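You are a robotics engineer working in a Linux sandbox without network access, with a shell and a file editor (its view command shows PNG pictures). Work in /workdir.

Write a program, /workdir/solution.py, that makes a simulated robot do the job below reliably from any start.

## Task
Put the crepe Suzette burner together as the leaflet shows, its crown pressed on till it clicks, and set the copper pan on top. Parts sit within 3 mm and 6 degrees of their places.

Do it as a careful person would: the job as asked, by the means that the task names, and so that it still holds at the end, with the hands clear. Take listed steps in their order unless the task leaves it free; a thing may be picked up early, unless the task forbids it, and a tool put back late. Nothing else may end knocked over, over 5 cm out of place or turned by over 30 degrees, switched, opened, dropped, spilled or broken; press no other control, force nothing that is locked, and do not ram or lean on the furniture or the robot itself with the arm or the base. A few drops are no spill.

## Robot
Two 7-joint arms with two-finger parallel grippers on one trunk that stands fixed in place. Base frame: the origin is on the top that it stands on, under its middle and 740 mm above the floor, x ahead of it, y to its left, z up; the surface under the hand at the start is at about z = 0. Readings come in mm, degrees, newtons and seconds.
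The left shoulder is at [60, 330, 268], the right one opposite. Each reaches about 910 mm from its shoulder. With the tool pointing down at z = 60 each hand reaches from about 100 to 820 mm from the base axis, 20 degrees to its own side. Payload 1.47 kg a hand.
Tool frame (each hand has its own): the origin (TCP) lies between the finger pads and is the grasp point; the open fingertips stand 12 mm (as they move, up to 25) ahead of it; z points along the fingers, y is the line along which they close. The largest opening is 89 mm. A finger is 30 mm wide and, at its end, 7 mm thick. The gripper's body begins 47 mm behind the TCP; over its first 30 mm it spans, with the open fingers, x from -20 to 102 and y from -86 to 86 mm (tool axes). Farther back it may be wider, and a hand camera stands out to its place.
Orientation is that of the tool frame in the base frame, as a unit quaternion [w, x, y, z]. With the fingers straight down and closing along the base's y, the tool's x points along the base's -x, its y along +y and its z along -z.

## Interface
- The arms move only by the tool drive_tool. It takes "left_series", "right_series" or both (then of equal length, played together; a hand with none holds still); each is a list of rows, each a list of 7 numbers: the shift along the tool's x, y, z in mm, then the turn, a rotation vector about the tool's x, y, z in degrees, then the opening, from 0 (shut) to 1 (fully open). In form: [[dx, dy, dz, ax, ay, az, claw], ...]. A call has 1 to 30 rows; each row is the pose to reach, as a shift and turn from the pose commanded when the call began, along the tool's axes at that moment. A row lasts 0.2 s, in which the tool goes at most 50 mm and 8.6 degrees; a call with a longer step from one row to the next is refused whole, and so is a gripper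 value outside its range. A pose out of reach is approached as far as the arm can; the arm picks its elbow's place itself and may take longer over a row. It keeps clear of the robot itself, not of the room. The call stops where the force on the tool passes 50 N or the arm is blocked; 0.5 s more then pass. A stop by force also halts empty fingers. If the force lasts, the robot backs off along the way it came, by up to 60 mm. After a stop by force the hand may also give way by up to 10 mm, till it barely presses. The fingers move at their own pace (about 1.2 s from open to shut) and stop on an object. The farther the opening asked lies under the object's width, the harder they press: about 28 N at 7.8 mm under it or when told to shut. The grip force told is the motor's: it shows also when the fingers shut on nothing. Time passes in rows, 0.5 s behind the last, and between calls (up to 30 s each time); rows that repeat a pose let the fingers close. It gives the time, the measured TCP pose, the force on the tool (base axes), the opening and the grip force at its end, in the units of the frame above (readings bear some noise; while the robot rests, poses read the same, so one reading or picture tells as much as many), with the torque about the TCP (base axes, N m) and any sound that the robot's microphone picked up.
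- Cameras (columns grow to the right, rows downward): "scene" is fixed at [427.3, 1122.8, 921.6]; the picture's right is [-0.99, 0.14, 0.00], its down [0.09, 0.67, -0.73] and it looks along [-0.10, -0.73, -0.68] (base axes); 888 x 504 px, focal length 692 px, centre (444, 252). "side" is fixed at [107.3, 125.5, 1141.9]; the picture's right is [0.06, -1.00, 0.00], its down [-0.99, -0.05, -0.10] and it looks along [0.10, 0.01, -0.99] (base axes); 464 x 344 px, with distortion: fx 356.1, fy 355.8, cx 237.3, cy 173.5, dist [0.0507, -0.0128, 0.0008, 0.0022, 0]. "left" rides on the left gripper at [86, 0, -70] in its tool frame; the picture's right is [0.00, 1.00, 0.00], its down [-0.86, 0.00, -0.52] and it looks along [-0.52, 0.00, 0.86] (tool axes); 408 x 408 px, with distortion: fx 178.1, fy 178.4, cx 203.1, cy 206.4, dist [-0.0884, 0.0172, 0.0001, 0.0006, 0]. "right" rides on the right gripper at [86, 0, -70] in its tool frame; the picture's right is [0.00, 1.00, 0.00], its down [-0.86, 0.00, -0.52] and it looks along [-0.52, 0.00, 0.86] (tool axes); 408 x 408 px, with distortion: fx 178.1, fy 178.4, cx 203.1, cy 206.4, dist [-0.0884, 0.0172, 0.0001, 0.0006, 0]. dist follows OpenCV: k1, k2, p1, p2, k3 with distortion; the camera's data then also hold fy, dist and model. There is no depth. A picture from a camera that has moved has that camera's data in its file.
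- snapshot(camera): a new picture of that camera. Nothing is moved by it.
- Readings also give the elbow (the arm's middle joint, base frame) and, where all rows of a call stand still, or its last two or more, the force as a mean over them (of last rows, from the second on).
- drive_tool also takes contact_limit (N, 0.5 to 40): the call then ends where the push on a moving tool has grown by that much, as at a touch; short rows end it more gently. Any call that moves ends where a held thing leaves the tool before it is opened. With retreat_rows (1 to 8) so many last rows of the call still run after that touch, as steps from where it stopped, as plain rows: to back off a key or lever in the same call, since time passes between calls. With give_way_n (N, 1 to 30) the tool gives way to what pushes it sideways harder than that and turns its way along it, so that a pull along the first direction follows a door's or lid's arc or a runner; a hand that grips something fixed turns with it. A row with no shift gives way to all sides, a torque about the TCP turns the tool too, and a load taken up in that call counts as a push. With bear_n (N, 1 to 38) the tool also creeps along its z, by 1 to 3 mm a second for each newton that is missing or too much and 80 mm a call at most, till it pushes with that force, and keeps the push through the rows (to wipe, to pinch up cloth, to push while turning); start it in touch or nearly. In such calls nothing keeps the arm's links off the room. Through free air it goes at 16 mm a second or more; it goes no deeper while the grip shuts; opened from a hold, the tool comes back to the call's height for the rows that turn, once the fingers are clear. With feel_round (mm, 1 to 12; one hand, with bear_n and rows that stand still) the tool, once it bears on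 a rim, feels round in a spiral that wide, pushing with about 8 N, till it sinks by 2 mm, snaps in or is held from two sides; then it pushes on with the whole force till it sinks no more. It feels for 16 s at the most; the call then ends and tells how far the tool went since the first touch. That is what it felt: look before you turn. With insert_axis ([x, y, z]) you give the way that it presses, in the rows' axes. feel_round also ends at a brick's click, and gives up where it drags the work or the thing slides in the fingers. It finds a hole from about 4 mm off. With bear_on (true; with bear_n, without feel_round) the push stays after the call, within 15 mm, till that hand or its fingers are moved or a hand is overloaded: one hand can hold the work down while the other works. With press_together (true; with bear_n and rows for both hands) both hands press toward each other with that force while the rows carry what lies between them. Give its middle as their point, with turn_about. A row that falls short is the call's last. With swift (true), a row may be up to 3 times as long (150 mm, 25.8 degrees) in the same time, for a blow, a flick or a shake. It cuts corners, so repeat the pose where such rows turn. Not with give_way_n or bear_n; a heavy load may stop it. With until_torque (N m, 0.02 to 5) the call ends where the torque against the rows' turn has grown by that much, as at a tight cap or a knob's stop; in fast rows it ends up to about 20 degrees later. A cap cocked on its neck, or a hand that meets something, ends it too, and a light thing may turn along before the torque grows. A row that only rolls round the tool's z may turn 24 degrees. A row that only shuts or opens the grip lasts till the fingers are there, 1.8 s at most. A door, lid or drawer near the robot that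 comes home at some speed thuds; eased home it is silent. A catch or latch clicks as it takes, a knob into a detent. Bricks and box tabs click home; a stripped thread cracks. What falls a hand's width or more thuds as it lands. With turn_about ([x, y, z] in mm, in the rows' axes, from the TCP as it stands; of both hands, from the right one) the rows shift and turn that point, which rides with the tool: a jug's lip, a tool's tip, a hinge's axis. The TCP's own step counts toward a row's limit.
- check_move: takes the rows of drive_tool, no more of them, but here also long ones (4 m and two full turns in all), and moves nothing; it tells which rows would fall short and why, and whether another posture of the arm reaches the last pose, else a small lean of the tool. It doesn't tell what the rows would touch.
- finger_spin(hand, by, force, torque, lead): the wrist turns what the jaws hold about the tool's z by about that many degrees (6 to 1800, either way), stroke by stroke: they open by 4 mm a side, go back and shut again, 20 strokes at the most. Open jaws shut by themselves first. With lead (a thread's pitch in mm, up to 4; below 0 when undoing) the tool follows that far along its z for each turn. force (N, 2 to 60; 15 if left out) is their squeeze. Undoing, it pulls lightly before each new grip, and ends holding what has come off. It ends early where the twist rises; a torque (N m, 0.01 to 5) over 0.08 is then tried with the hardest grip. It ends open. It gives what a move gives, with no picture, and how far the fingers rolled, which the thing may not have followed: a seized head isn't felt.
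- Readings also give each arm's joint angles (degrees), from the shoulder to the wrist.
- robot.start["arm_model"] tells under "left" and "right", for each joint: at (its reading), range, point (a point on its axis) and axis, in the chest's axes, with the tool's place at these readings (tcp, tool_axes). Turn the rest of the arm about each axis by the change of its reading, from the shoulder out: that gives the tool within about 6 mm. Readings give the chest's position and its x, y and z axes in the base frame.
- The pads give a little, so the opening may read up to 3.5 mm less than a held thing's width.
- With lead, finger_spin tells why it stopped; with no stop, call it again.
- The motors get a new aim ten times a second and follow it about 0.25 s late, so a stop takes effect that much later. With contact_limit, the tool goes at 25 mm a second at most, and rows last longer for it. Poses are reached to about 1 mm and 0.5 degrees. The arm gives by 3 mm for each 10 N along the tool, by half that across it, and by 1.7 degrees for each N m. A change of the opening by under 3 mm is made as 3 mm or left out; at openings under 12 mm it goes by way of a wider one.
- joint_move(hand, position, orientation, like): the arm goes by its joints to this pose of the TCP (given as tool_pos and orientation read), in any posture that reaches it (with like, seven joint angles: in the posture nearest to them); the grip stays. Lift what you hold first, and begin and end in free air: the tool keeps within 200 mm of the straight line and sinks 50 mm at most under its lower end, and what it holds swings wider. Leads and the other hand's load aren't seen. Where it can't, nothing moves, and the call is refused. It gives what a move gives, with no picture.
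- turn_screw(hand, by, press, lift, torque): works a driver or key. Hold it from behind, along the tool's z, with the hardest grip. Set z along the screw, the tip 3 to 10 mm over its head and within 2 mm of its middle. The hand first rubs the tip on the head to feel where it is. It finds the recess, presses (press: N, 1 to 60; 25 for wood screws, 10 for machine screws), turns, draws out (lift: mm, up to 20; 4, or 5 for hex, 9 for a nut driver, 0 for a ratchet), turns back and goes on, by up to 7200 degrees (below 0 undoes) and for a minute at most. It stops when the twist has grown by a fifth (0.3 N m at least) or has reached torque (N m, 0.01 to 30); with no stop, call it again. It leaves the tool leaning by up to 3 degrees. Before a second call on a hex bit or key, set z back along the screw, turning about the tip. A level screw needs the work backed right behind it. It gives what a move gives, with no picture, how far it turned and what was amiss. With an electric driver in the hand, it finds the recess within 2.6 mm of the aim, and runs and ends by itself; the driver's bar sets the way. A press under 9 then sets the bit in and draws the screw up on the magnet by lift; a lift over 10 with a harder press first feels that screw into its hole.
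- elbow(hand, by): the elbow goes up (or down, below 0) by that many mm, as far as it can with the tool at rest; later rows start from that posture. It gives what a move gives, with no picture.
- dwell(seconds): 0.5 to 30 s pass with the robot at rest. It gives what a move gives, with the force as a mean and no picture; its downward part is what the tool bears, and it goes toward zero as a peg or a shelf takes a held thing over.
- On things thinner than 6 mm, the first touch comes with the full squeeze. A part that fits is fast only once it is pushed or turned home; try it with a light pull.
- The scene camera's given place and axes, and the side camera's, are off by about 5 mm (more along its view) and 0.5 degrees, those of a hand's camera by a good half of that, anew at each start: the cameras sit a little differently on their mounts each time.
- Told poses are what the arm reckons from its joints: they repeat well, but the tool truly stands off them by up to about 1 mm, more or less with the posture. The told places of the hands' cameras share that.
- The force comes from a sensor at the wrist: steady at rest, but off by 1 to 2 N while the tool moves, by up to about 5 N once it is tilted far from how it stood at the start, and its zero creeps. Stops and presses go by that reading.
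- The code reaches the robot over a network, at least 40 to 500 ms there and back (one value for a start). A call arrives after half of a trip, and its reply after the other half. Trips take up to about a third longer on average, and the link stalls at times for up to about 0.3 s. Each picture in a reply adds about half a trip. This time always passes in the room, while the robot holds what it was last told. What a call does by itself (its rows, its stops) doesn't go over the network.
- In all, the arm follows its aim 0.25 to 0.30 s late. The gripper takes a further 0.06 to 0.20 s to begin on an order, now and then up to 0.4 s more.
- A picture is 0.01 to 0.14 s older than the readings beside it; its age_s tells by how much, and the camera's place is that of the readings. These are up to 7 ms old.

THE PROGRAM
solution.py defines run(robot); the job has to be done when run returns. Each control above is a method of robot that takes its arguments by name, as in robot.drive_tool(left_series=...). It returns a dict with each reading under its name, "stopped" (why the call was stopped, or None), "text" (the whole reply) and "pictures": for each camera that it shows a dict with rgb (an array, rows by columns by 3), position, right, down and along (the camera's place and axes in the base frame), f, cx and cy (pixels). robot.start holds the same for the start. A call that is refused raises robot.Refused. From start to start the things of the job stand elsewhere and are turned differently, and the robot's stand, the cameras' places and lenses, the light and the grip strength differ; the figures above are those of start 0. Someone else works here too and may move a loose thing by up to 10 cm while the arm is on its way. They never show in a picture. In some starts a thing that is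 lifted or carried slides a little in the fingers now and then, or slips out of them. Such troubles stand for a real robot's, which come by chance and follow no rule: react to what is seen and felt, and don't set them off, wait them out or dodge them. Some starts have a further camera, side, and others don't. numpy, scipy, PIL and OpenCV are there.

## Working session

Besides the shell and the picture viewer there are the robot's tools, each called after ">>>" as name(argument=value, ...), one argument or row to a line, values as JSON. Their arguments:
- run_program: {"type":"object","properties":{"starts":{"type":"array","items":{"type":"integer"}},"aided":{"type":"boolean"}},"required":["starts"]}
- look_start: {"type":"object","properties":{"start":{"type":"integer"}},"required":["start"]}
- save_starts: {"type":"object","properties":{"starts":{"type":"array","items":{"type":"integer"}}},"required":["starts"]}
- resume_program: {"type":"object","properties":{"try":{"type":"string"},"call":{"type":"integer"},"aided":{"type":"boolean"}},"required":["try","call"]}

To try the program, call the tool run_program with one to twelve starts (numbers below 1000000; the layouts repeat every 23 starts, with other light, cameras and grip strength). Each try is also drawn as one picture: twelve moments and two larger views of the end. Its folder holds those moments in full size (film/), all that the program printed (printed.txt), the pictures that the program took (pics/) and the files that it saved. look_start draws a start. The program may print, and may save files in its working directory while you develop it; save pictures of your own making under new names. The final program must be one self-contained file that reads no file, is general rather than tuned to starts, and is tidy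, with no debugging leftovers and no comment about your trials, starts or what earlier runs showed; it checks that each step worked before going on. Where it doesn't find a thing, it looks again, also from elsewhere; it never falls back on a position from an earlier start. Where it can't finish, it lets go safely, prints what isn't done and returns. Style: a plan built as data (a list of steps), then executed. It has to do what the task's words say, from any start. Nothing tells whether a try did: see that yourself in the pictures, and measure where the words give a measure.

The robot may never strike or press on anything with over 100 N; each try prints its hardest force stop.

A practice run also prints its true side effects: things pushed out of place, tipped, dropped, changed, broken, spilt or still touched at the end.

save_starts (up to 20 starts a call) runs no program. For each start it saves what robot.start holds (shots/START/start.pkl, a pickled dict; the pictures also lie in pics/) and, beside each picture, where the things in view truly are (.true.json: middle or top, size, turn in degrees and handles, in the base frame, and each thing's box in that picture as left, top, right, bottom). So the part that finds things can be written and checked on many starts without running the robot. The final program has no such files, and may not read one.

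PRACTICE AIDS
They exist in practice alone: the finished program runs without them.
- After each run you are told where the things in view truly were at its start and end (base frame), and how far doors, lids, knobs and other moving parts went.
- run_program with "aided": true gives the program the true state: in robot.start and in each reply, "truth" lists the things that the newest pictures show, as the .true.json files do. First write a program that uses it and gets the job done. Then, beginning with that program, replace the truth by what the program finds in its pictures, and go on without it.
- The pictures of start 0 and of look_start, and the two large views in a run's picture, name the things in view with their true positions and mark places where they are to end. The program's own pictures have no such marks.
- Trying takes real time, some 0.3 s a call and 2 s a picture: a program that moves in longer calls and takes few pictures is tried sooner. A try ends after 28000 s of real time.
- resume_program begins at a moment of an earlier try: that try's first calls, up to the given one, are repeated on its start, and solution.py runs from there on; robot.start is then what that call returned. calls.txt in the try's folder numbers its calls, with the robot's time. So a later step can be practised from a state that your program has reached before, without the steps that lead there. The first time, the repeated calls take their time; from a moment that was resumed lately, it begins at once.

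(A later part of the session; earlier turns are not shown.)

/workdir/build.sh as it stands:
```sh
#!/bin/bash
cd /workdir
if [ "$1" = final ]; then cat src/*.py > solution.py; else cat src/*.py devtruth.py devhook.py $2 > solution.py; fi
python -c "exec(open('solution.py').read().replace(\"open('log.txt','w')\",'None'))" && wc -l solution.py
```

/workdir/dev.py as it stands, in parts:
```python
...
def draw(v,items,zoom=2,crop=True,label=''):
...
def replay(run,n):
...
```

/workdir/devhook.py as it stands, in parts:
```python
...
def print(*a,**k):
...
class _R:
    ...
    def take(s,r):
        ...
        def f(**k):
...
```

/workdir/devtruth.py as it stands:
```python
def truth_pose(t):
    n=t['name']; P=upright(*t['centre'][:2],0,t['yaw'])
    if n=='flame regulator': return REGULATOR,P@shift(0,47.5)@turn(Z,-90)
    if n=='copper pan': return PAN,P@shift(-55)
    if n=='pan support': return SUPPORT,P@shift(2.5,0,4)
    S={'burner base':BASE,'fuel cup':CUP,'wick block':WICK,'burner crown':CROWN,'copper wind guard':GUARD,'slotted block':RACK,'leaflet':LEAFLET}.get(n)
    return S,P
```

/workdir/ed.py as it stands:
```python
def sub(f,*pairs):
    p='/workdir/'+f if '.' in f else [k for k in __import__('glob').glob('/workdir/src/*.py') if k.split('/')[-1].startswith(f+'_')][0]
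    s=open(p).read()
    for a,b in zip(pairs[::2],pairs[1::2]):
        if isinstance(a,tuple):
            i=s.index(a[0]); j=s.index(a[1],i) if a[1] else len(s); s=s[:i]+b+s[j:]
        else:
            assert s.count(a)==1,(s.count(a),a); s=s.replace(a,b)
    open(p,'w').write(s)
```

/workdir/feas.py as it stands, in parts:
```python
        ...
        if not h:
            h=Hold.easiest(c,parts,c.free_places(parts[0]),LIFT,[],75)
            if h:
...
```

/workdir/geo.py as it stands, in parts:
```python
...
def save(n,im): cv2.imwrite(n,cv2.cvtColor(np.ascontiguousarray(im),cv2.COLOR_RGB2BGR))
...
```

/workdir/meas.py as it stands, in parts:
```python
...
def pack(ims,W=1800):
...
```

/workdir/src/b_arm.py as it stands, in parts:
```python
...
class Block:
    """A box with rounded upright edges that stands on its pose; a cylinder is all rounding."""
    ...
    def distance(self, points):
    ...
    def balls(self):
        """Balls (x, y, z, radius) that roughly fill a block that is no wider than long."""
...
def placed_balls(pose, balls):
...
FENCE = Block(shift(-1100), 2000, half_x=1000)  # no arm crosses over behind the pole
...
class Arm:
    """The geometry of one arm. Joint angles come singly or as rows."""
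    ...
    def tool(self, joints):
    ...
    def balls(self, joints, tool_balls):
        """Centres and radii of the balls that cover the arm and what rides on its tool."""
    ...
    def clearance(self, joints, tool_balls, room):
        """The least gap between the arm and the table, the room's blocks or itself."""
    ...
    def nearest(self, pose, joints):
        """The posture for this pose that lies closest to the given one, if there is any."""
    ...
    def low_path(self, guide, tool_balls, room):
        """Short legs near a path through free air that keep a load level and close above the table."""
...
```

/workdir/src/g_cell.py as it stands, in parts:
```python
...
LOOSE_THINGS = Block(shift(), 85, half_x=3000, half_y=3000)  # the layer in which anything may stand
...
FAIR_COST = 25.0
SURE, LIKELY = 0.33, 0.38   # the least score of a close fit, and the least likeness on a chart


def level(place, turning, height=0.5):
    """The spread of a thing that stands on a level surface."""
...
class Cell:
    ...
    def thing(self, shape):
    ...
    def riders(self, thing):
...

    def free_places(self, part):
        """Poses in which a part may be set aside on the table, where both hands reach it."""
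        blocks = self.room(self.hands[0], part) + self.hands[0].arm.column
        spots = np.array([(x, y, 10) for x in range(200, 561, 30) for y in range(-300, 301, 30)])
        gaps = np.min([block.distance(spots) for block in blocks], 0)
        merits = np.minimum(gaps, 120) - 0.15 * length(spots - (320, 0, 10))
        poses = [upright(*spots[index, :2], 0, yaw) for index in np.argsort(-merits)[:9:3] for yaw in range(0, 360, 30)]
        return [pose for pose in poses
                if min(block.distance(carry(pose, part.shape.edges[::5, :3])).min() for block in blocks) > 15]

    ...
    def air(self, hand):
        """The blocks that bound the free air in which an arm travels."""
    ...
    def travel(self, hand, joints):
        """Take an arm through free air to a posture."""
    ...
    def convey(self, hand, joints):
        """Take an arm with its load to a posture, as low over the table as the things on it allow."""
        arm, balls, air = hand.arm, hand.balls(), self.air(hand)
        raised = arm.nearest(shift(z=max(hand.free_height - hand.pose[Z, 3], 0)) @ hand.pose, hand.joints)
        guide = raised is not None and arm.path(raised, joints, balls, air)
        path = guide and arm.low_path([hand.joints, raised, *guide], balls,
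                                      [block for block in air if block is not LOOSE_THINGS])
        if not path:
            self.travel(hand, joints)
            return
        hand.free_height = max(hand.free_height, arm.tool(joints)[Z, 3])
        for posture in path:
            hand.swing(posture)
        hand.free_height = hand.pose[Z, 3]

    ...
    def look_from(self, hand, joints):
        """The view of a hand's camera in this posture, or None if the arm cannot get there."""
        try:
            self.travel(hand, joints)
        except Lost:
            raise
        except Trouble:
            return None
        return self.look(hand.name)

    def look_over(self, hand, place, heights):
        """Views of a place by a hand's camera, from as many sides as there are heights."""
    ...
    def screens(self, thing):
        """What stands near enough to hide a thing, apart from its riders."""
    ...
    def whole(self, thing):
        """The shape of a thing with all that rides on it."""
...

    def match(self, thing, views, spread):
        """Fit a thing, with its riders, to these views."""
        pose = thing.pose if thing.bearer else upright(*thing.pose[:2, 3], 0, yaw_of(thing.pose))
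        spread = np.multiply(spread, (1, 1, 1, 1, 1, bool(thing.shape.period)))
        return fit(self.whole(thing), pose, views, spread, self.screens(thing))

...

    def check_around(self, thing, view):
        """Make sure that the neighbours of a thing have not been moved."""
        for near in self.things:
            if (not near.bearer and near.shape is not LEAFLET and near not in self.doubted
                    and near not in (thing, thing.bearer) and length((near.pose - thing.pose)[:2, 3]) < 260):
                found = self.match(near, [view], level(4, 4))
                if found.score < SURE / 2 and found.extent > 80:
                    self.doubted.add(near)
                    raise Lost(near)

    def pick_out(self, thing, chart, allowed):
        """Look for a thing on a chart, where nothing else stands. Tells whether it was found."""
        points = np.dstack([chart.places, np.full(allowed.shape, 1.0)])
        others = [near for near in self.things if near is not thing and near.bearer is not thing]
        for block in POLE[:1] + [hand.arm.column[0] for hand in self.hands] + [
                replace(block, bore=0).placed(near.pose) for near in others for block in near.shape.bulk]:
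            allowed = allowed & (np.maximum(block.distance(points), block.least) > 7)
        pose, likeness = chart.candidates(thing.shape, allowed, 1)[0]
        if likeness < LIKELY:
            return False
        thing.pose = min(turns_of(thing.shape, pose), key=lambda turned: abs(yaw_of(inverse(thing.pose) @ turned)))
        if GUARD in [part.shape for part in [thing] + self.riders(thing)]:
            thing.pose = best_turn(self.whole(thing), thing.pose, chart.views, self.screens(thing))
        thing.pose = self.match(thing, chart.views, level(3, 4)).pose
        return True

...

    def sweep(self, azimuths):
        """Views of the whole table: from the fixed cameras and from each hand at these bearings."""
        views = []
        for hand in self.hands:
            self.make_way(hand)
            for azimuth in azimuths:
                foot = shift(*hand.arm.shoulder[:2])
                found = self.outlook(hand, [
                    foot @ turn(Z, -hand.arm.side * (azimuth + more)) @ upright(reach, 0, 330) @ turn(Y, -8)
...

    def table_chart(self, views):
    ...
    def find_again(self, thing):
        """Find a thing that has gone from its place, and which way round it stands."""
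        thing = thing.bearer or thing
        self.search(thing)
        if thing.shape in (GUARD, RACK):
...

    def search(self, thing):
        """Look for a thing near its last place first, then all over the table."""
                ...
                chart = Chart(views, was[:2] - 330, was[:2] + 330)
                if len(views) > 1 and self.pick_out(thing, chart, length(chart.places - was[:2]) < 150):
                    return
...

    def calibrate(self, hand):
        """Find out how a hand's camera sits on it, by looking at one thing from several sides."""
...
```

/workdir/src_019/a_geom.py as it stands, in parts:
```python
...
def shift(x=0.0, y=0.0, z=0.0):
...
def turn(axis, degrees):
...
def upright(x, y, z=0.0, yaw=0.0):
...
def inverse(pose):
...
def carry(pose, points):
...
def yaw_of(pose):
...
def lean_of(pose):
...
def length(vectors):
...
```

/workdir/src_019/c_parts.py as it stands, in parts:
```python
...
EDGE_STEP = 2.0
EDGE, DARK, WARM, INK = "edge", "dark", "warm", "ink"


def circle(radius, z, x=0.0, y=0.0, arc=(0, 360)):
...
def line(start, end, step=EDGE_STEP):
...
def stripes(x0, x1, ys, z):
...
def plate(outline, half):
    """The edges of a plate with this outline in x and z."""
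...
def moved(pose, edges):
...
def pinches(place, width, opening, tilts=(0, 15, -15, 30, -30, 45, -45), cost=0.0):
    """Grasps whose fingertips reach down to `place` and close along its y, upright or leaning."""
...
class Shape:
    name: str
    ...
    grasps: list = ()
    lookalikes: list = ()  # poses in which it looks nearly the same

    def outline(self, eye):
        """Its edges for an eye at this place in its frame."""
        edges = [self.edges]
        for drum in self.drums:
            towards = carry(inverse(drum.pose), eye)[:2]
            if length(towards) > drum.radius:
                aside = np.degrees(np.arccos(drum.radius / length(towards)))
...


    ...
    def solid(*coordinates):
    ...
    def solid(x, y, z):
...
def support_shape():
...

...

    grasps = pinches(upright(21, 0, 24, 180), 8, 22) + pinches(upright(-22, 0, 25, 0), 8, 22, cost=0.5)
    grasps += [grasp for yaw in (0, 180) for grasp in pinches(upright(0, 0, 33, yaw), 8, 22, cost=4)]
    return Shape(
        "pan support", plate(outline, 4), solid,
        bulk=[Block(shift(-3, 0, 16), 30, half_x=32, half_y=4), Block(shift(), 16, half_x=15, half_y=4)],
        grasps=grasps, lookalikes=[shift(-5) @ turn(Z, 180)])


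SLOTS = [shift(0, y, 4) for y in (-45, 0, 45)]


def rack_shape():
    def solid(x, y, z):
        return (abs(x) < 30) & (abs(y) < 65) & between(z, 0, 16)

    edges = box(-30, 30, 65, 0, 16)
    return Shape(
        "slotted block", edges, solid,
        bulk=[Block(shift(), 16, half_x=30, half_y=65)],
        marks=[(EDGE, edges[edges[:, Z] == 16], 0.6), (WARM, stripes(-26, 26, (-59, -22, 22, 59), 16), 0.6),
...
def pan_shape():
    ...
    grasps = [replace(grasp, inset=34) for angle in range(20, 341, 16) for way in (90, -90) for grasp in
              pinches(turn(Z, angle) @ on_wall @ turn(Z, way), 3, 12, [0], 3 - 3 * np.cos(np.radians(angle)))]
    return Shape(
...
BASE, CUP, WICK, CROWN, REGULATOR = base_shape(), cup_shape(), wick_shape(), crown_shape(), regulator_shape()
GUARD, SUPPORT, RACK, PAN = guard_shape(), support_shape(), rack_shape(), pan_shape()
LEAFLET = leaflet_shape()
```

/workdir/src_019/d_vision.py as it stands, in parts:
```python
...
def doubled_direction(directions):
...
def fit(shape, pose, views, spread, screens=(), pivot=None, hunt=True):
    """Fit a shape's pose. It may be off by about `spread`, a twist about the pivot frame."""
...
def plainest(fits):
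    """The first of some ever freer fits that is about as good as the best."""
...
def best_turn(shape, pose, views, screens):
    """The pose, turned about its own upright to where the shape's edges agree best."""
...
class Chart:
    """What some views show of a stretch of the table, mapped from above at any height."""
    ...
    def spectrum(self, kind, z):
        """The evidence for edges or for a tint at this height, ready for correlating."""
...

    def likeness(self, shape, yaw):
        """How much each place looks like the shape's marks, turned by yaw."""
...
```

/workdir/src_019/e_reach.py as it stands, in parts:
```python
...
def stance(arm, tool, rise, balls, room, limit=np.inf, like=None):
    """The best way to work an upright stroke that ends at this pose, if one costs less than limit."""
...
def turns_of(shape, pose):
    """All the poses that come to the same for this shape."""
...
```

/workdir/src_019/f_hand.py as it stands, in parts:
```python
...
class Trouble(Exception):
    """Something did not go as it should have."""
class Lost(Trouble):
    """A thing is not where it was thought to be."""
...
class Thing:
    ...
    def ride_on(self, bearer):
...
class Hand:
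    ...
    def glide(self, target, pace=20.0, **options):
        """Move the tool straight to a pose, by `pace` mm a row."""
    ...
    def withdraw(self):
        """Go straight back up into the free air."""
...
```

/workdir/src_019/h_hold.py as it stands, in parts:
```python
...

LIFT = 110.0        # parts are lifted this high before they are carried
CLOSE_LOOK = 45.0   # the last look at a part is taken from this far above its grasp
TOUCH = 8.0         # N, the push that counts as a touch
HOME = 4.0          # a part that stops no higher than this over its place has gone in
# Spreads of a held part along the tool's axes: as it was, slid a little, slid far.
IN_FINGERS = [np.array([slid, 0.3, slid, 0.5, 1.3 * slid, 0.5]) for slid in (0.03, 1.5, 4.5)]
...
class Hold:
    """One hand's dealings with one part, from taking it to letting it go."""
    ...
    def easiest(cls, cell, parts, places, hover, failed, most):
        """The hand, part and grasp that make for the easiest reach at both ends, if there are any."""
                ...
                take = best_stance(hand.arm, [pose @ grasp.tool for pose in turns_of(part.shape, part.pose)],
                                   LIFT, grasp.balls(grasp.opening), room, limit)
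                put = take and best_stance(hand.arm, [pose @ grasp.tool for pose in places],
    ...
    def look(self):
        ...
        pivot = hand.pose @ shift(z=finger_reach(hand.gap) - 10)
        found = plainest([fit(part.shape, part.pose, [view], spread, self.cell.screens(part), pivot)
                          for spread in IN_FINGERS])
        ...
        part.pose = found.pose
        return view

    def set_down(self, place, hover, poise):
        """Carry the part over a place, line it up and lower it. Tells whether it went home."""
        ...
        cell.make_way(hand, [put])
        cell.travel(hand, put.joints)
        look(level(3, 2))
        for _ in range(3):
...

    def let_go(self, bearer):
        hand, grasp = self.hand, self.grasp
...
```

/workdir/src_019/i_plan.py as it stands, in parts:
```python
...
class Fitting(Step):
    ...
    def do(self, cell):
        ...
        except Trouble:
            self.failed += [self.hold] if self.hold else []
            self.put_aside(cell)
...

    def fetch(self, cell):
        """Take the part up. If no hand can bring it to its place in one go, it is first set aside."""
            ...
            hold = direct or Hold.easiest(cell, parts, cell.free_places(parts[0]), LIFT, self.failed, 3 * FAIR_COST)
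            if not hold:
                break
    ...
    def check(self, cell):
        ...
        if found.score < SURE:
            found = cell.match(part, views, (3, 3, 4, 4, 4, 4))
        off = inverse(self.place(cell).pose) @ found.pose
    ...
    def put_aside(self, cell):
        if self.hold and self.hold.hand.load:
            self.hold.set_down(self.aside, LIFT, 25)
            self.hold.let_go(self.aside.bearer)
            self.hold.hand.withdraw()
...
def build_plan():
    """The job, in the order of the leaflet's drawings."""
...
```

```bash
cd /workdir && cat > e1.py <<'E'
from ed import sub
sub('c',
"    lookalikes: list = ()  # poses in which it looks nearly the same\n",
'''    lookalikes: list = ()  # poses in which it looks nearly the same
    sides: list = ()       # poses in which it comes to lie if it falls over
    side_marks: list = ()

    def attitude(self, pose):
        """The way of resting on the table, upright or on a side, that is nearest to this pose."""
        return max([UPRIGHT, *self.sides], key=lambda attitude: attitude[Z, :3] @ pose[Z, :3])
''',
'EDGE, DARK, WARM, INK = "edge", "dark", "warm", "ink"\n','EDGE, DARK, WARM, INK = "edge", "dark", "warm", "ink"\nUPRIGHT = np.eye(4)\n',
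("    grasps += [grasp for yaw in (0, 180) for grasp in pinches(upright(0, 0, 33, yaw)","\n\nSLOTS"),
'''    grasps += [grasp for yaw in (0, 180) for grasp in pinches(upright(0, 0, 33, yaw), 8, 22, cost=4)]
    sides = [shift(z=4) @ turn(X, 90 * way) @ shift(z=-30) for way in (1, -1)]
    for side, way, facing in [(side, way, facing) for side, way in zip(sides, (1, -1)) for facing in (1, -1)]:
        by_the_ends = pinches(upright(-2.8, -7 * way, 1, -90 * way * facing), 63.6, 84,
                              facing * np.array([45, 35, 55, 0]), cost=5)
        grasps += [replace(grasp, tool=inverse(side) @ grasp.tool) for grasp in by_the_ends]
    edges = plate(outline, 4)
    around = np.vstack([line((-46, 0, z), (41, 0, z), 3) for z in range(-10, 60, 3)])
    inside = solid(*around[:, :3].T)
    return Shape(
        "pan support", edges, solid,
        bulk=[Block(shift(-3, 0, 16), 30, half_x=32, half_y=4), Block(shift(), 16, half_x=15, half_y=4)],
        marks=[(EDGE, stripes(-33, 27, (-4, 4), 42), 0.4), (DARK, stripes(-32, 26, (-1, 1), 38), 0.5),
               (DARK, stripes(-50, 45, (-24, 24), 38), -0.7)],
        grasps=grasps, lookalikes=[shift(-5) @ turn(Z, 180)], sides=sides,
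        side_marks=[(EDGE, edges[edges[:, Y] == 4] * (1, 0, 1, 1, 1, 1), 0.5), (DARK, around[inside], 0.7),
                    (DARK, around[~inside], -0.8)])
''',
"3, 12, [0], 3 - 3 * np.cos(np.radians(angle)))]","3, 12, [0], 6 - 6 * np.cos(np.radians(angle)))]")
sub('d',
("    def likeness(self, shape, yaw):",None),
'''    def likeness(self, marks, pose):
        """How much each place looks like these marks, if they are posed so about it."""
        total = 0
        for kind, samples, weight in marks:
            samples = moved(pose, samples)
            stencil = np.zeros(self.places.shape[:2], np.complex64)
            columns, rows = np.round(samples[:, :2] / self.cell).astype(int).T
            values = doubled_direction(samples[:, 3:]) @ (1, 1j) if kind == EDGE else 1
            np.add.at(stencil, (rows, columns), values * weight / len(samples))
            total = total + self.spectrum(kind, round(samples[0, Z])) * fft2(stencil).conj()
        return ifft2(total).real

    def candidates(self, shape, allowed, count):
        """The likeliest poses of a shape among the allowed places, with their likeness."""
        yaws = np.arange(0, 360, 4.5)
        ways = [(shape.marks, turn(Z, yaw)) for yaw in yaws[yaws <= (shape.period if shape is not GUARD else 0)]]
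        ways += [(shape.side_marks, turn(Z, yaw) @ side) for side in shape.sides for yaw in yaws[::2]]
        best, best_way = np.full(allowed.shape, -1.0), np.zeros(allowed.shape, int)
        for index, way in enumerate(ways):
            likeness = self.likeness(*way)
            best_way[likeness > best] = index
            best = np.maximum(best, likeness)
        best, found = np.where(allowed, best, -1), []
        for _ in range(count):
            peak = np.unravel_index(best.argmax(), best.shape)
            found.append((shift(*self.places[peak]) @ ways[best_way[peak]][1], best[peak]))
            best[length(self.places - self.places[peak]) < 20] = -1
        return found
''')
sub('g',
"SURE, LIKELY = 0.33, 0.38   # the least score of a close fit, and the least likeness on a chart\n",
'''SURE, PLAUSIBLE = 0.33, 0.2   # the least score of a fit from close by, and of one from afar
LIKELY = 0.38                 # the least likeness on a chart
ASKEW = (3, 3, 4, 4, 4, 4)    # the spread of a part that may not have gone into its place
''',
("    def free_places(self, part):","        blocks = self.room"),
'''    def free_places(self, part, attitude):
        """Poses in which a part may be set aside on the table, where both hands reach it."""
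''',
"        poses = [upright(*spots[index, :2], 0, yaw) for index in np.argsort(-merits)[:9:3] for yaw in range(0, 360, 30)]\n",
"        poses = [upright(*spot[:2], 0, yaw) @ attitude\n                 for spot in spots[np.argsort(-merits)[:9:3]] for yaw in range(0, 360, 30)]\n",
("        arm, balls, air = hand.arm, hand.balls(), self.air(hand)\n","        if not path:"),
'''        arm, balls, air = hand.arm, hand.balls(), self.air(hand)
        room = [block for block in air if block is not LOOSE_THINGS]
        if arm.clearance(hand.joints, balls, room) < 5:
            hand.withdraw()
        raised = arm.nearest(shift(z=max(hand.free_height - hand.pose[Z, 3], 0)) @ hand.pose, hand.joints)
        guide = raised is not None and arm.path(raised, joints, balls, air)
        path = guide and arm.low_path([hand.joints, raised, *guide], balls, room)
''',
("    def match(self, thing, views, spread):","    def check_around"),
'''    def match(self, thing, views, spread, pose=None):
        """Fit a thing, with its riders, to these views, from its own pose or from another."""
        pose = thing.pose if pose is None else pose
        attitude = thing.shape.attitude(pose)
        stand = pose @ inverse(attitude)
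        if not thing.bearer:
            stand = upright(*stand[:2, 3], 0, yaw_of(stand))
        spread = np.multiply(spread, (1, 1, 1, 1, 1, bool(thing.shape.period) or attitude is not UPRIGHT))
        return fit(self.whole(thing), stand @ attitude, views, spread, self.screens(thing), stand)

    def measure(self, thing, views, spread):
        """Correct a thing's pose by these views."""
        found = self.match(thing, views, spread)
        if found.score < SURE:
            raise Lost(thing)
        thing.pose = found.pose

''',
"    def pick_out(self, thing, chart, allowed):","    def pick_out(self, thing, chart, allowed, least=PLAUSIBLE):",
("        pose, likeness = chart.candidates(thing.shape, allowed, 1)[0]","    def sweep"),
'''        for pose, likeness in chart.candidates(thing.shape, allowed, 6):
            if likeness < LIKELY:
                break
            pose = min(turns_of(thing.shape, pose), key=lambda turned: abs(yaw_of(inverse(thing.pose) @ turned)))
            if GUARD in [part.shape for part in [thing] + self.riders(thing)]:
                pose = best_turn(self.whole(thing), pose, chart.views, self.screens(thing))
            found = self.match(thing, chart.views, level(3, 4), pose)
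            if found.score > least:
                thing.pose = found.pose
                return True
        return False

    def inspect(self, thing):
        """Look at a thing from close by, to tell which way round it and its riders stand. Gives the views."""
        place = thing.pose[:3, 3]
        height = max(carry(thing.pose, self.whole(thing).edges[:, :3])[:, Z].max() + 56, 140)
        for hand in sorted(self.hands, key=lambda hand: abs(length(place[:2] - hand.arm.shoulder[:2]) - 380)):
            if hand.mount is None:
                self.calibrate(hand)
            views = list(self.look_over(hand, place, [height] * 3))
            if views:
                break
        else:
            raise Trouble(f"no hand can look at the {thing.shape.name}")
        self.measure(thing, views, level(4, 4))
        for part in [thing] + self.riders(thing):
            if part.shape.lookalikes and not part.fitted:
                fits = [self.match(part, views, level(1, 1), part.pose @ twin)
                        for twin in [np.eye(4), *part.shape.lookalikes]]
                part.pose = max(fits, key=lambda found: found.score).pose
        return views

''',
("        thing = thing.bearer or thing\n","    def search"),
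'''        if thing.bearer:
            self.search(thing.bearer)
            views = self.inspect(thing.bearer)
            found = plainest([self.match(thing, views, spread) for spread in (level(1, 1), ASKEW)])
            if found.score > SURE:
                thing.pose = found.pose
                return
            thing.ride_on(None)
            thing.fitted = False
        self.search(thing)
        if thing.shape in (GUARD, RACK, SUPPORT):
            self.inspect(thing)

''',
"self.pick_out(thing, chart, length(chart.places - was[:2]) < 150):","self.pick_out(thing, chart, length(chart.places - was[:2]) < 170, SURE):")
sub('h',
("LIFT = 110.0 ","CLOSE_LOOK"),
'''HIGH = 110.0        # a hand comes to a part from this far above
LIFT = 28.0         # and lifts it this high before it carries it off
''',
"LIFT, grasp.balls(grasp.opening)","HIGH, grasp.balls(grasp.opening)",
("# Spreads of a held part","NUDGES"),
'''# Spreads of a held part along the tool's axes: as it was, slid a little, slid far, prying the fingers apart.
IN_FINGERS = [(0.03, 0.3, 0.03, 0.5, 0.04, 0.5), (1.5, 0.3, 1.5, 0.5, 2, 0.5), (4.5, 0.3, 4.5, 0.5, 6, 0.5),
              (2, 1, 2, 4, 3, 2)]
''',
("        found = plainest([fit(part.shape, part.pose, [view]","        return view"),
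'''        fits = [fit(part.shape, part.pose, [view], spread, self.cell.screens(part), pivot) for spread in IN_FINGERS]
        if max(found.score for found in fits) > SURE:
            part.pose = plainest(fits).pose
        elif fits[0].extent > 100:
            raise Trouble(f"it does not show how the {part.shape.name} lies in the fingers")
''',
"        cell.travel(hand, put.joints)\n","        cell.convey(hand, put.joints)\n",
"    def let_go(self, bearer):",
'''    def lower(self):
        """Bring the part straight down till it rests on something."""
        hand = self.hand
        height = carry(self.part.pose, self.part.shape.edges[:, :3])[:, Z].min()
        hand.glide(shift(z=-height - 6) @ hand.pose, pace=5, contact_limit=TOUCH)

    def let_go(self, bearer):''')
sub('i',
("        except Lost:\n            raise\n        except Trouble:\n            self.failed","            self.failed += "),
'''        except Lost as lost:
            if self.hold and lost.thing is self.hold.part and not lost.thing.bearer:
                self.guess_fall(cell, lost.thing)
            raise
        except Trouble:
''',
("    def fetch(self, cell):","            if not hold:"),
'''    def guess_fall(self, cell, part):
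        """A part that has slipped out right over its old place or its new one is first looked for there."""
        for place in (self.aside, self.place(cell)):
            if place.bearer and length((part.pose - place.pose)[:2, 3]) < 15:
                part.ride_on(place.bearer)
                part.pose, part.fitted = place.pose, place is not self.aside

    def fetch(self, cell):
        """Take the part up. If no hand can bring it to its place in one go, it is first set aside."""
        for _ in range(3):
            parts = [self.hold.part] if self.hold else [
                thing for thing in cell.things if thing.shape is self.shape and not thing.fitted]
            places = turns_of(self.shape, self.place(cell).pose)
            hold = direct = Hold.easiest(cell, parts, places, self.hover, self.failed, FAIR_COST)
            for attitude in (UPRIGHT, self.shape.attitude(parts[0].pose)):
                places = cell.free_places(parts[0], attitude)
                hold = hold or Hold.easiest(cell, parts, places, HIGH, self.failed, 3 * FAIR_COST)
''',
"found = cell.match(part, views, (3, 3, 4, 4, 4, 4))","found = cell.match(part, views, ASKEW)",
("            self.hold.set_down(self.aside, LIFT, 25)\n","            self.hold.let_go(self.aside"),
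'''            try:
                self.hold.set_down(self.aside, HIGH, 25)
            except Lost:
                raise
            except Trouble:
                self.hold.lower()
''')
E
python e1.py && sed -i 's/c.free_places(parts\[0\]),LIFT/c.free_places(parts[0],UPRIGHT),HIGH/' feas.py && cat > t1.py <<'E'
from dev import *
# regulator survey in start 6, and the lying support in start 7
c,_=replay('019_start6',12); vs=[replay('019_start6',n)[1] for n in range(5,12)]
t=c.thing(REGULATOR); ch,al=c.table_chart(vs); c.things=[k for k in c.things if k.shape not in (CUP,)]
print(ch.candidates(REGULATOR,al,8) and [(p[:2,3].round(),round(l,2)) for p,l in ch.candidates(REGULATOR,al,8)])
t0=time.time(); print(c.pick_out(t,ch,al),t.pose[:2,3],time.time()-t0)
N=max(int(f.split('/v')[-1][:-4]) for f in glob.glob('runs/019_start7/v*.pkl'))
c,v2=replay('019_start7',N); v1=replay('019_start7',N-1)[1]
t=[k for k in c.things if k.shape is SUPPORT and not k.bearer][0]; was=t.pose[:3,3]; print(was,[k for k in v2.p['truth'] if k['name']=='pan support'])
ch=Chart([v1,v2],was[:2]-330,was[:2]+330); al=length(ch.places-was[:2])<250
print([(p[:3,3].round(),round(l,2)) for p,l in ch.candidates(SUPPORT,al,8)])
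t0=time.time(); print(c.pick_out(t,ch,al,SURE),t.pose,time.time()-t0)
print([ (c.match(t,[v1,v2],level(1,1),t.pose@tw).score) for tw in [np.eye(4),*SUPPORT.lookalikes]])
save('v/a.png',pack([draw(v,[(SUPPORT,t.pose,[])],6) for v in (v1,v2)]+[draw(v2,[],1.2,False)],1500))
st=build_plan()[10]; c.thing(GUARD)
for h in c.hands: h.mount=np.eye(4)
h=Hold.easiest(c,[t],turns_of(SUPPORT,st.place(c).pose),60,[],25); print(h and (h.hand.name,h.cost,180-lean_of(h.take.tool),180-lean_of(h.put.tool)))
E
python t1.py
```

```text
[(array([792., 185.]), np.float64(0.6)), (array([305., 140.]), np.float64(0.56)), (array([792., -40.]), np.float64(0.55)), (array([775., 195.]), np.float64(0.55)), (array([765., -48.]), np.float64(0.54)), (array([738., -50.]), np.float64(0.53)), (array([712., -48.]), np.float64(0.51)), (array([795., 165.]), np.float64(0.5))]
True [308.84 139.15] 3.8875887393951416
[411.33 359.86 123.73] [{'name': 'pan support', 'centre': [495.0, 221.0, 4.0], 'size': [64.0, 8.0, 49.0], 'yaw': -120.0, 'tilt': 90, 'foot_top_z': [0.0, 8.0]}, {'name': 'pan support', 'centre': [357.0, 530.0, 29.0], 'size': [64.0, 8.0, 49.0], 'yaw': -114.0, 'tilt': 0, 'foot_top_z': [4.0, 53.0]}, {'name': 'pan support', 'centre': [398.0, 512.0, 29.0], 'size': [64.0, 8.0, 49.0], 'yaw': -114.0, 'tilt': 0, 'foot_top_z': [4.0, 53.0]}]
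[(array([475., 229.,   4.]), np.float64(0.81)), (array([357., 532.,   0.]), np.float64(0.69)), (array([397., 512.,   0.]), np.float64(0.67)), (array([375., 286.,   0.]), np.float64(0.57)), (array([445., 234.,   0.]), np.float64(0.57)), (array([349., 274.,   0.]), np.float64(0.57)), (array([249., 548.,   0.]), np.float64(0.57)), (array([403., 286.,   0.]), np.float64(0.56))]
True [[ -0.5   -0.     0.86 474.12]
 [ -0.86  -0.    -0.5  231.63]
 [  0.    -1.     0.     3.7 ]
 [  0.     0.     0.     1.  ]] 0.7465090751647949
[np.float64(0.6040188833623282), np.float64(0.39164796889157444)]
None
```

View /workdir/v/a.png

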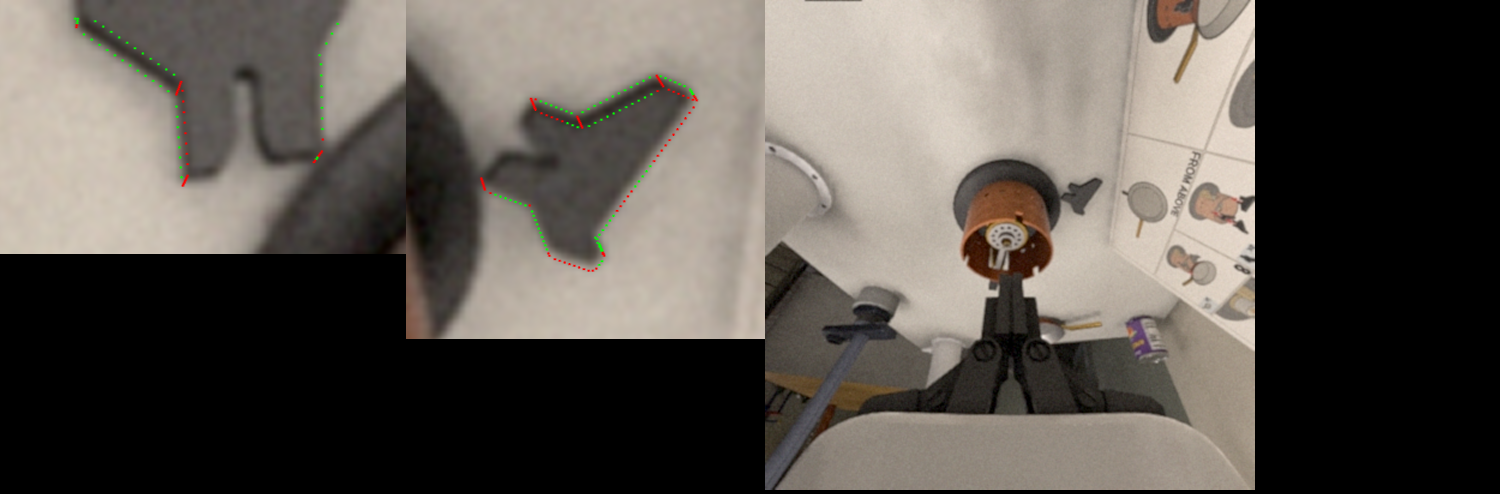

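```bash
cd /workdir && cat > t2.py <<'E'
from dev import *
N=max(int(f.split('/v')[-1][:-4]) for f in glob.glob('runs/019_start7/v*.pkl'))
c,v2=replay('019_start7',N)
t=[k for k in c.things if k.shape is SUPPORT and not k.bearer][0]
for h in c.hands: h.mount=np.eye(4)
st=build_plan()[10]; print(c.thing(BASE).pose[:2,3],c.thing(LEAFLET).pose[:2,3])
G=SUPPORT.grasps[-16:]
for g in G: print(g.tool[:3,3].round(1),g.tool[:3,2].round(2),g.tool[:3,0].round(2),g.cost)
for yaw in range(-120,240,45):
    t.pose=upright(474,231,0,yaw)@SUPPORT.sides[1]@shift(z=0); o=[]
    for h in c.hands:
        room=c.room(h,t,True)
        for g in G[8:]:
            a=stance(h.arm,t.pose@g.tool,110,g.balls(84),room); b=stance(h.arm,st.place(c).pose@g.tool,60,g.balls(75),room)
            o.append(f"{a.cost:.0f}" if a else '-'); o[-1]+='/'+(f"{b.cost:.0f}" if b else '-')
        o.append('|')
    print(yaw,*o)
E
python t2.py
```

```text
[380.7 209.3] [653.92 311.83]
[-2.8 21.8 41.1] [-0.   -0.71 -0.71] [-0.   -0.71  0.71] 8.75
[-2.8 22.  39.1] [-0.   -0.82 -0.57] [-0.   -0.57  0.82] 7.916666666666666
[-2.8 20.8 44. ] [-0.   -0.57 -0.82] [-0.   -0.82  0.57] 9.583333333333332
[-2.8 17.  37. ] [ 0. -1. -0.] [-0. -0.  1.] 5.0
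[-2.8 21.8 41.1] [ 0.   -0.71 -0.71] [ 0.    0.71 -0.71] 9.75
[-2.8 22.  39.1] [ 0.   -0.82 -0.57] [ 0.    0.57 -0.82] 8.916666666666666
[-2.8 20.8 44. ] [ 0.   -0.57 -0.82] [ 0.    0.82 -0.57] 10.583333333333332
[-2.8 17.  37. ] [ 0. -1. -0.] [ 0.  0. -1.] 5.0
[ -2.8 -21.8  41.1] [-0.    0.71 -0.71] [0.   0.71 0.71] 8.75
[ -2.8 -22.   39.1] [-0.    0.82 -0.57] [0.   0.57 0.82] 7.916666666666666
[ -2.8 -20.8  44. ] [-0.    0.57 -0.82] [0.   0.82 0.57] 9.583333333333332
[ -2.8 -17.   37. ] [ 0.  1. -0.] [0. 0. 1.] 5.0
[ -2.8 -21.8  41.1] [ 0.    0.71 -0.71] [-0.   -0.71 -0.71] 9.75
[ -2.8 -22.   39.1] [ 0.    0.82 -0.57] [-0.   -0.57 -0.82] 8.916666666666666
[ -2.8 -20.8  44. ] [ 0.    0.57 -0.82] [-0.   -0.82 -0.57] 10.583333333333332
[ -2.8 -17.   37. ] [ 0.  1. -0.] [-0. -0. -1.] 5.0
-120 -/2 -/2 -/3 -/- -/0 -/0 -/0 -/- | -/- -/- -/- -/- -/- -/- -/- -/- |
-75 -/2 -/2 -/3 -/- -/0 -/0 -/0 -/- | -/- -/- -/- -/- -/- -/- -/- -/- |
-30 -/2 -/2 -/3 -/- -/0 -/0 -/0 -/- | -/- -/- -/- -/- -/- -/- -/- -/- |
15 -/2 -/2 -/3 -/- -/0 -/0 -/0 -/- | -/- -/- -/- -/- -/- -/- -/- -/- |
60 -/2 -/2 -/3 -/- -/0 -/0 -/0 -/- | -/- -/- -/- -/- -/- -/- -/- -/- |
105 -/2 -/2 -/3 -/- -/0 -/0 -/0 -/- | -/- -/- -/- -/- -/- -/- -/- -/- |
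150 -/2 -/2 -/3 -/- -/0 -/0 -/0 -/- | -/- -/- -/- -/- -/- -/- -/- -/- |
195 -/2 -/2 -/3 -/- -/0 -/0 -/0 -/- | -/- -/- -/- -/- -/- -/- -/- -/- |
```

```bash
cd /workdir && cat > t2.py <<'E'
from dev import *
N=max(int(f.split('/v')[-1][:-4]) for f in glob.glob('runs/019_start7/v*.pkl'))
c,v2=replay('019_start7',N)
t=[k for k in c.things if k.shape is SUPPORT and not k.bearer][0]
for h in c.hands: h.mount=np.eye(4)
st=build_plan()[10]
G=SUPPORT.grasps[-16:]
for xy,yaws in (((500,216.6),[-120]),((330,-30),range(-120,240,45))):
  for yaw in yaws:
    t.pose=upright(*xy,0,yaw)@SUPPORT.sides[1]; o=[]
    for h in c.hands:
        room=c.room(h,t,True)
        for g in G[8:]:
            a=stance(h.arm,t.pose@g.tool,110,g.balls(84),room)
            o.append(f"{a.cost:.0f}" if a else '-')
        o.append('|')
    print(yaw,t.pose[:2,3],*o)
E
python t2.py
```

```text
-120 [474.02 231.6 ] - - - - - - - - | - - - - - - - - |
-120 [304.02 -15.  ] - 1 - 0 1 1 1 1 | - 1 - 0 1 1 1 0 |
-75 [301.02 -37.76] - 1 - 0 1 1 1 0 | - 1 - 0 1 1 1 1 |
-30 [315.   -55.98] - 2 - 0 - - - 0 | - 1 - 0 2 2 - - |
15 [337.76 -58.98] - - - 1 1 - - 0 | - 1 - 0 1 1 - 0 |
60 [355.98 -45.  ] - - - 1 1 - 1 0 | - - - 0 - - 1 0 |
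105 [358.98 -22.24] - - - 0 2 - 2 0 | - - - 1 - 3 1 0 |
150 [345.    -4.02] - 1 - 0 1 1 1 0 | - - - - 2 - 3 0 |
195 [322.24  -1.02] - - - 0 1 1 5 1 | - - - 0 3 - 6 0 |
```

```bash
cd /workdir && cat >> t2.py <<'E'
t.pose=upright(500,216.6,0,-120)@SUPPORT.sides[1]; h=c.hands[0]; room=c.room(h,t,True)
for g in (G[11],G[15]):
    B=placed_balls(t.pose@g.tool,g.balls(84))
    print([(i,k.radius,k.height,(k.distance(B[:,:3])-B[:,3]).min().round(1),g.balls(84)[(k.distance(B[:,:3])-B[:,3]).argmin()]) for i,k in enumerate(room) if (k.distance(B[:,:3])-B[:,3]).min()<10])
E
python t2.py | tail -2
```

```text
[(10, 0.0, 102, np.float64(0.5), array([ 98.,   0., -82.,  22.])), (13, 85, 16, np.float64(9.3), array([-10.  ,  46.  ,   8.92,   5.  ]))]
[(13, 85, 16, np.float64(9.3), array([ 10.  , -46.  ,   8.92,   5.  ])), (19, 60, 84, np.float64(-11.9), array([ 98.,   0., -82.,  22.]))]
```

```bash
cd /workdir && cat > e1.py <<'E'
from ed import sub
sub('c',
("    sides = [shift(z=4) @ turn(X, 90 * way)","    edges = plate(outline, 4)"),
'''    sides = {way: shift(z=4) @ turn(X, 90 * way) @ shift(z=-30) for way in (1, -1)}
    for way, facing in product(sides, (1, -1)):
        towards_top = facing * np.array([45, 35, 55, 15, 0, -15])
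        lying = pinches(upright(-2.8, -7 * way, 1, -90 * way * facing), 63.6, 80, towards_top, cost=5)
        lying += pinches(upright(-5, 8.9 * way, 1, 90 - 90 * facing), 42.2, 54, (0, 15, -15), cost=5)
        grasps += [replace(grasp, tool=inverse(sides[way]) @ grasp.tool) for grasp in lying]
''',
"sides=sides,","sides=list(sides.values()),")
E
python e1.py && cat > t2.py <<'E'
from dev import *
N=max(int(f.split('/v')[-1][:-4]) for f in glob.glob('runs/019_start7/v*.pkl'))
c,v2=replay('019_start7',N)
t=[k for k in c.things if k.shape is SUPPORT and not k.bearer][0]
for h in c.hands: h.mount=np.eye(4)
st=build_plan()[10]
t.pose=upright(500,216.6,0,-120)@SUPPORT.sides[1]
for _ in range(3):
    t0=time.time()
    h=d=Hold.easiest(c,[t],turns_of(SUPPORT,st.place(c).pose),60,[],25)
    for a in (UPRIGHT,SUPPORT.attitude(t.pose)): h=h or Hold.easiest(c,[t],c.free_places(t,a),HIGH,[],75)
    print(bool(d),h and (h.hand.name,h.cost,180-lean_of(h.take.tool),180-lean_of(h.put.tool),h.grasp.width),time.time()-t0)
    if d or not h: break
    t.pose=h.put.tool@inverse(h.grasp.tool); print(t.pose[:3,3])
E
python t2.py; ./build.sh dev
```

```text
False ('left', np.float64(8.957994427465675), 14.999999999999972, 14.999999999999972, 63.6) 0.5323545932769775
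[305.   -85.98   4.  ]
True ('left', np.float64(8.977969994706054), 35.0, 55.000000000000014, 63.6) 0.3150026798248291
1980 solution.py
```

>>> run_program(
  starts=[7,3,5,1],
  aided=true,
)

```text
start 7: the program ran to its end; ended at 561 s after 295 calls; force stops 0; side effects: none; picture: runs/020_start7/film.png
truly, at the start (base frame, mm): burner base middle [379.0, 211.0, 36.0], turned -24.0 degrees; fuel cup middle [199.0, 616.0, 18.0], turned 147.0 degrees; wick block middle [376.0, 633.0, 27.0], turned -50.0 degrees; flame regulator middle [92.0, 467.0, 8.0], turned -151.0 degrees; copper wind guard middle [540.0, 6.0, 42.0], turned 174.0 degrees; pan support middle [316.0, 548.0, 29.0], turned -114.0 degrees; pan support middle [357.0, 530.0, 29.0], turned -114.0 degrees; pan support middle [398.0, 512.0, 29.0], turned -114.0 degrees; copper pan middle [435.0, -229.0, 22.0], turned 22.0 degrees; burner crown middle [521.0, 587.0, 7.0], turned -161.0 degrees; leaflet middle [639.0, 312.0, 133.0], turned -87.0 degrees; slotted block middle [356.0, 528.0, 8.0], turned -114.0 degrees
truly, at the end (base frame, mm): burner base middle [379.0, 211.0, 36.0], turned -24.0 degrees; fuel cup middle [379.0, 211.0, 42.0], turned 91.0 degrees; wick block middle [380.0, 211.0, 55.0], turned -78.0 degrees; flame regulator middle [361.0, 167.0, 72.0], turned -23.0 degrees; copper wind guard middle [380.0, 211.0, 58.0], turned -24.0 degrees; pan support middle [413.0, 166.0, 95.0], turned -53.0 degrees; pan support middle [403.0, 262.0, 95.0], turned 66.0 degrees; pan support middle [324.0, 204.0, 95.0], turned -174.0 degrees; copper pan middle [430.0, 189.0, 134.0], turned -24.0 degrees; burner crown middle [379.0, 211.0, 57.0], turned 117.0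 degrees; slotted block middle [356.0, 528.0, 8.0], turned -114.0 degrees
set the crown over the stem: the burner crown is not where it was
The burner is put together and the pan is on top.

start 3: the program ran to its end; ended at 633 s after 336 calls; force stops 0; side effects: none; picture: runs/020_start3/film.png
truly, at the start (base frame, mm): burner base middle [254.0, 267.0, 36.0], turned -163.0 degrees; fuel cup middle [459.0, 190.0, 18.0], turned 117.0 degrees; wick block middle [302.0, 613.0, 27.0], turned 63.0 degrees; flame regulator middle [480.0, 327.0, 8.0], turned 150.0 degrees; copper wind guard middle [315.0, 61.0, 42.0], turned -1.0 degrees; pan support middle [291.0, 442.0, 29.0], turned -102.0 degrees; pan support middle [335.0, 433.0, 29.0], turned -102.0 degrees; pan support middle [379.0, 423.0, 29.0], turned -102.0 degrees; copper pan middle [499.0, -277.0, 22.0], turned -87.0 degrees; burner crown middle [143.0, 485.0, 7.0], turned 177.0 degrees; leaflet middle [661.0, 150.0, 133.0], turned -90.0 degrees
truly, at the end (base frame, mm): burner base middle [254.0, 267.0, 36.0], turned -163.0 degrees; fuel cup middle [254.0, 267.0, 42.0], turned 164.0 degrees; wick block middle [255.0, 268.0, 55.0], turned 5.0 degrees; flame regulator middle [240.0, 314.0, 72.0], turned -163.0 degrees; copper wind guard middle [253.0, 266.0, 58.0], turned -164.0 degrees; pan support middle [199.0, 279.0, 95.0], turned 167.0 degrees; pan support middle [292.0, 306.0, 95.0], turned 46.0 degrees; pan support middle [270.0, 212.0, 95.0], turned -74.0 degrees; copper pan middle [202.0, 250.0, 134.0], turned -162.0 degrees; burner crown middle [254.0, 267.0, 57.0], turned 150.0 degrees
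set the pan on top: there is no way through for the left arm
The burner is put together and the pan is on top.

start 5: the program ran to its end; ended at 665 s after 318 calls; force stops 0; side effects: none; picture: runs/020_start5/film.png
truly, at the start (base frame, mm): burner base middle [245.0, -195.0, 36.0], turned -90.0 degrees; fuel cup middle [32.0, -124.0, 18.0], turned 78.0 degrees; wick block middle [312.0, 257.0, 27.0], turned 145.0 degrees; flame regulator middle [353.0, -3.0, 8.0], turned 113.0 degrees; copper wind guard middle [236.0, -383.0, 42.0], turned 86.0 degrees; pan support middle [241.0, 124.0, 29.0], turned -59.0 degrees; pan support middle [279.0, 147.0, 29.0], turned -59.0 degrees; pan support middle [318.0, 170.0, 29.0], turned -59.0 degrees; copper pan middle [199.0, -640.0, 22.0], turned 148.0 degrees; burner crown middle [172.0, -28.0, 7.0], turned -176.0 degrees; leaflet middle [567.0, -326.0, 133.0], turned -100.0 degrees; slotted block middle [280.0, 145.0, 8.0], turned -59.0 degrees; can of fruit middle [657.0, -720.0, 58.0], turned -96.0 degrees; bag of sugar middle [657.0, 320.0, 69.0], turned -100.0 degrees
truly, at the end (base frame, mm): burner base middle [245.0, -195.0, 36.0], turned -90.0 degrees; fuel cup middle [246.0, -196.0, 42.0], turned 155.0 degrees; wick block middle [246.0, -196.0, 55.0], turned 179.0 degrees; flame regulator middle [198.0, -196.0, 72.0], turned -90.0 degrees; copper wind guard middle [246.0, -195.0, 58.0], turned -89.0 degrees; pan support middle [302.0, -194.0, 95.0], turned 1.0 degrees; pan support middle [219.0, -244.0, 95.0], turned -119.0 degrees; pan support middle [217.0, -148.0, 95.0], turned 121.0 degrees; copper pan middle [248.0, -250.0, 134.0], turned -89.0 degrees; burner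 crown middle [246.0, -196.0, 57.0], turned -177.0 degrees
set the pan on top: the copper pan is not where it was
The burner is put together and the pan is on top.

start 1: the program ran to its end; ended at 1456 s after 674 calls; force stops 0; side effects: none; picture: runs/020_start1/film.png
truly, at the start (base frame, mm): burner base middle [5.0, -162.0, 36.0], turned -77.0 degrees; fuel cup middle [136.0, 92.0, 18.0], turned 125.0 degrees; wick block middle [29.0, 226.0, 27.0], turned 169.0 degrees; flame regulator middle [316.0, -120.0, 8.0], turned -88.0 degrees; copper wind guard middle [244.0, -264.0, 42.0], turned -74.0 degrees; pan support middle [246.0, 141.0, 29.0], turned -126.0 degrees; pan support middle [283.0, 115.0, 29.0], turned -126.0 degrees; pan support middle [319.0, 88.0, 29.0], turned -126.0 degrees; copper pan middle [376.0, -622.0, 22.0], turned -128.0 degrees; burner crown middle [154.0, 212.0, 7.0], turned 148.0 degrees; leaflet middle [572.0, -154.0, 133.0], turned -90.0 degrees; can of fruit middle [607.0, -670.0, 58.0], turned -96.0 degrees; slotted block middle [281.0, 113.0, 8.0], turned -126.0 degrees
truly, at the end (base frame, mm): burner base middle [5.0, -162.0, 36.0], turned -77.0 degrees; flame regulator middle [-43.0, -172.0, 72.0], turned -77.0 degrees; copper wind guard middle [6.0, -161.0, 58.0], turned -77.0 degrees; pan support middle [-33.0, -120.0, 94.0], turned 134.0 degrees; pan support middle [61.0, -149.0, 95.0], turned 12.0 degrees; copper pan middle [2.0, -221.0, 134.0], turned -104.0 degrees
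set the fuel cup in the base's ring: there is no way through for the right arm
put the wick block in the cup: there is no way through for the left arm
put the wick block in the cup: the wick block is not where it was
put the wick block in the cup: there is no way through for the right arm
set the crown over the stem: the burner crown is not where it was
set the crown over the stem: there is no way through for the right arm
lay the regulator on the crown: there is no way through for the left arm
set the pan on top: there is no way through for the right arm
set the pan on top: the copper pan does not go in
set the pan on top: the copper pan is not where it was
set the pan on top: the burner base is not where it was
set the pan on top: the burner base is not where it was
set the pan on top: the burner base is not where it was
set the pan on top: the burner base is not where it was
Not done: set the pan on top; take the hands away
```

```bash
cd /workdir && python rs.py 020; for s in 7 3 5 1; do echo "-- $s"; grep -E "PRINT|left the tool|thud" runs/020_start$s/log.txt | cut -c1-150; done
```

```text
020_start1 cup2 blo2 SLIP@443[153.9,210.1,56.1] R R R R R cro3* reg2 gua sup sup sup
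020_start3 cup2 blo!-1.9,0.8 cro* reg gua sup sup6 sup R R pan
020_start5 cup blo cro5* reg gua sup sup sup SLIP@598[288.4,-508.6,45.9] pan
020_start7 cup blo SLIP@183[520.9,586.7,50.5] cro2* reg gua sup sup sup pan
-- 7
183 drive l [520.9, 586.7, 50.5] F [0.0, -1.0, 0.0] gap 24.8 STOP stopped in row 4 (left hand): the held thing left the tool;  
183 PRINT set the crown over the stem: the burner crown is not where it was
560 PRINT The burner is put together and the pan is on top.
-- 3
557 PRINT set the pan on top: there is no way through for the left arm
633 PRINT The burner is put together and the pan is on top.
-- 5
598 joint r [288.4, -508.6, 45.9] F [1.0, 0.0, 1.0] gap 0.0 q [-33, 11, -22, 142, 33, 64, -72] dq 8.54 STOP stopped (right hand): the held thing left 
598 PRINT set the pan on top: the copper pan is not where it was
665 PRINT The burner is put together and the pan is on top.
-- 1
139 PRINT set the fuel cup in the base's ring: there is no way through for the right arm
288 PRINT put the wick block in the cup: there is no way through for the left arm
307 PRINT put the wick block in the cup: the wick block is not where it was
329 PRINT put the wick block in the cup: there is no way through for the right arm
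443 drive r [153.9, 210.1, 56.1] F [-0.0, 0.0, 0.0] gap 6.0 STOP stopped in row 4 (right hand): the held thing left the tool; 
443 PRINT set the crown over the stem: the burner crown is not where it was
542 PRINT set the crown over the stem: there is no way through for the right arm
647 PRINT lay the regulator on the crown: there is no way through for the left arm
1004 PRINT set the pan on top: there is no way through for the right arm
1162 PRINT set the pan on top: the copper pan does not go in
1175 PRINT set the pan on top: the copper pan is not where it was
1275 PRINT set the pan on top: the burner base is not where it was
1316 PRINT set the pan on top: the burner base is not where it was
1386 PRINT set the pan on top: the burner base is not where it was
1455 PRINT set the pan on top: the burner base is not where it was
1455 PRINT Not done: set the pan on top; take the hands away
```

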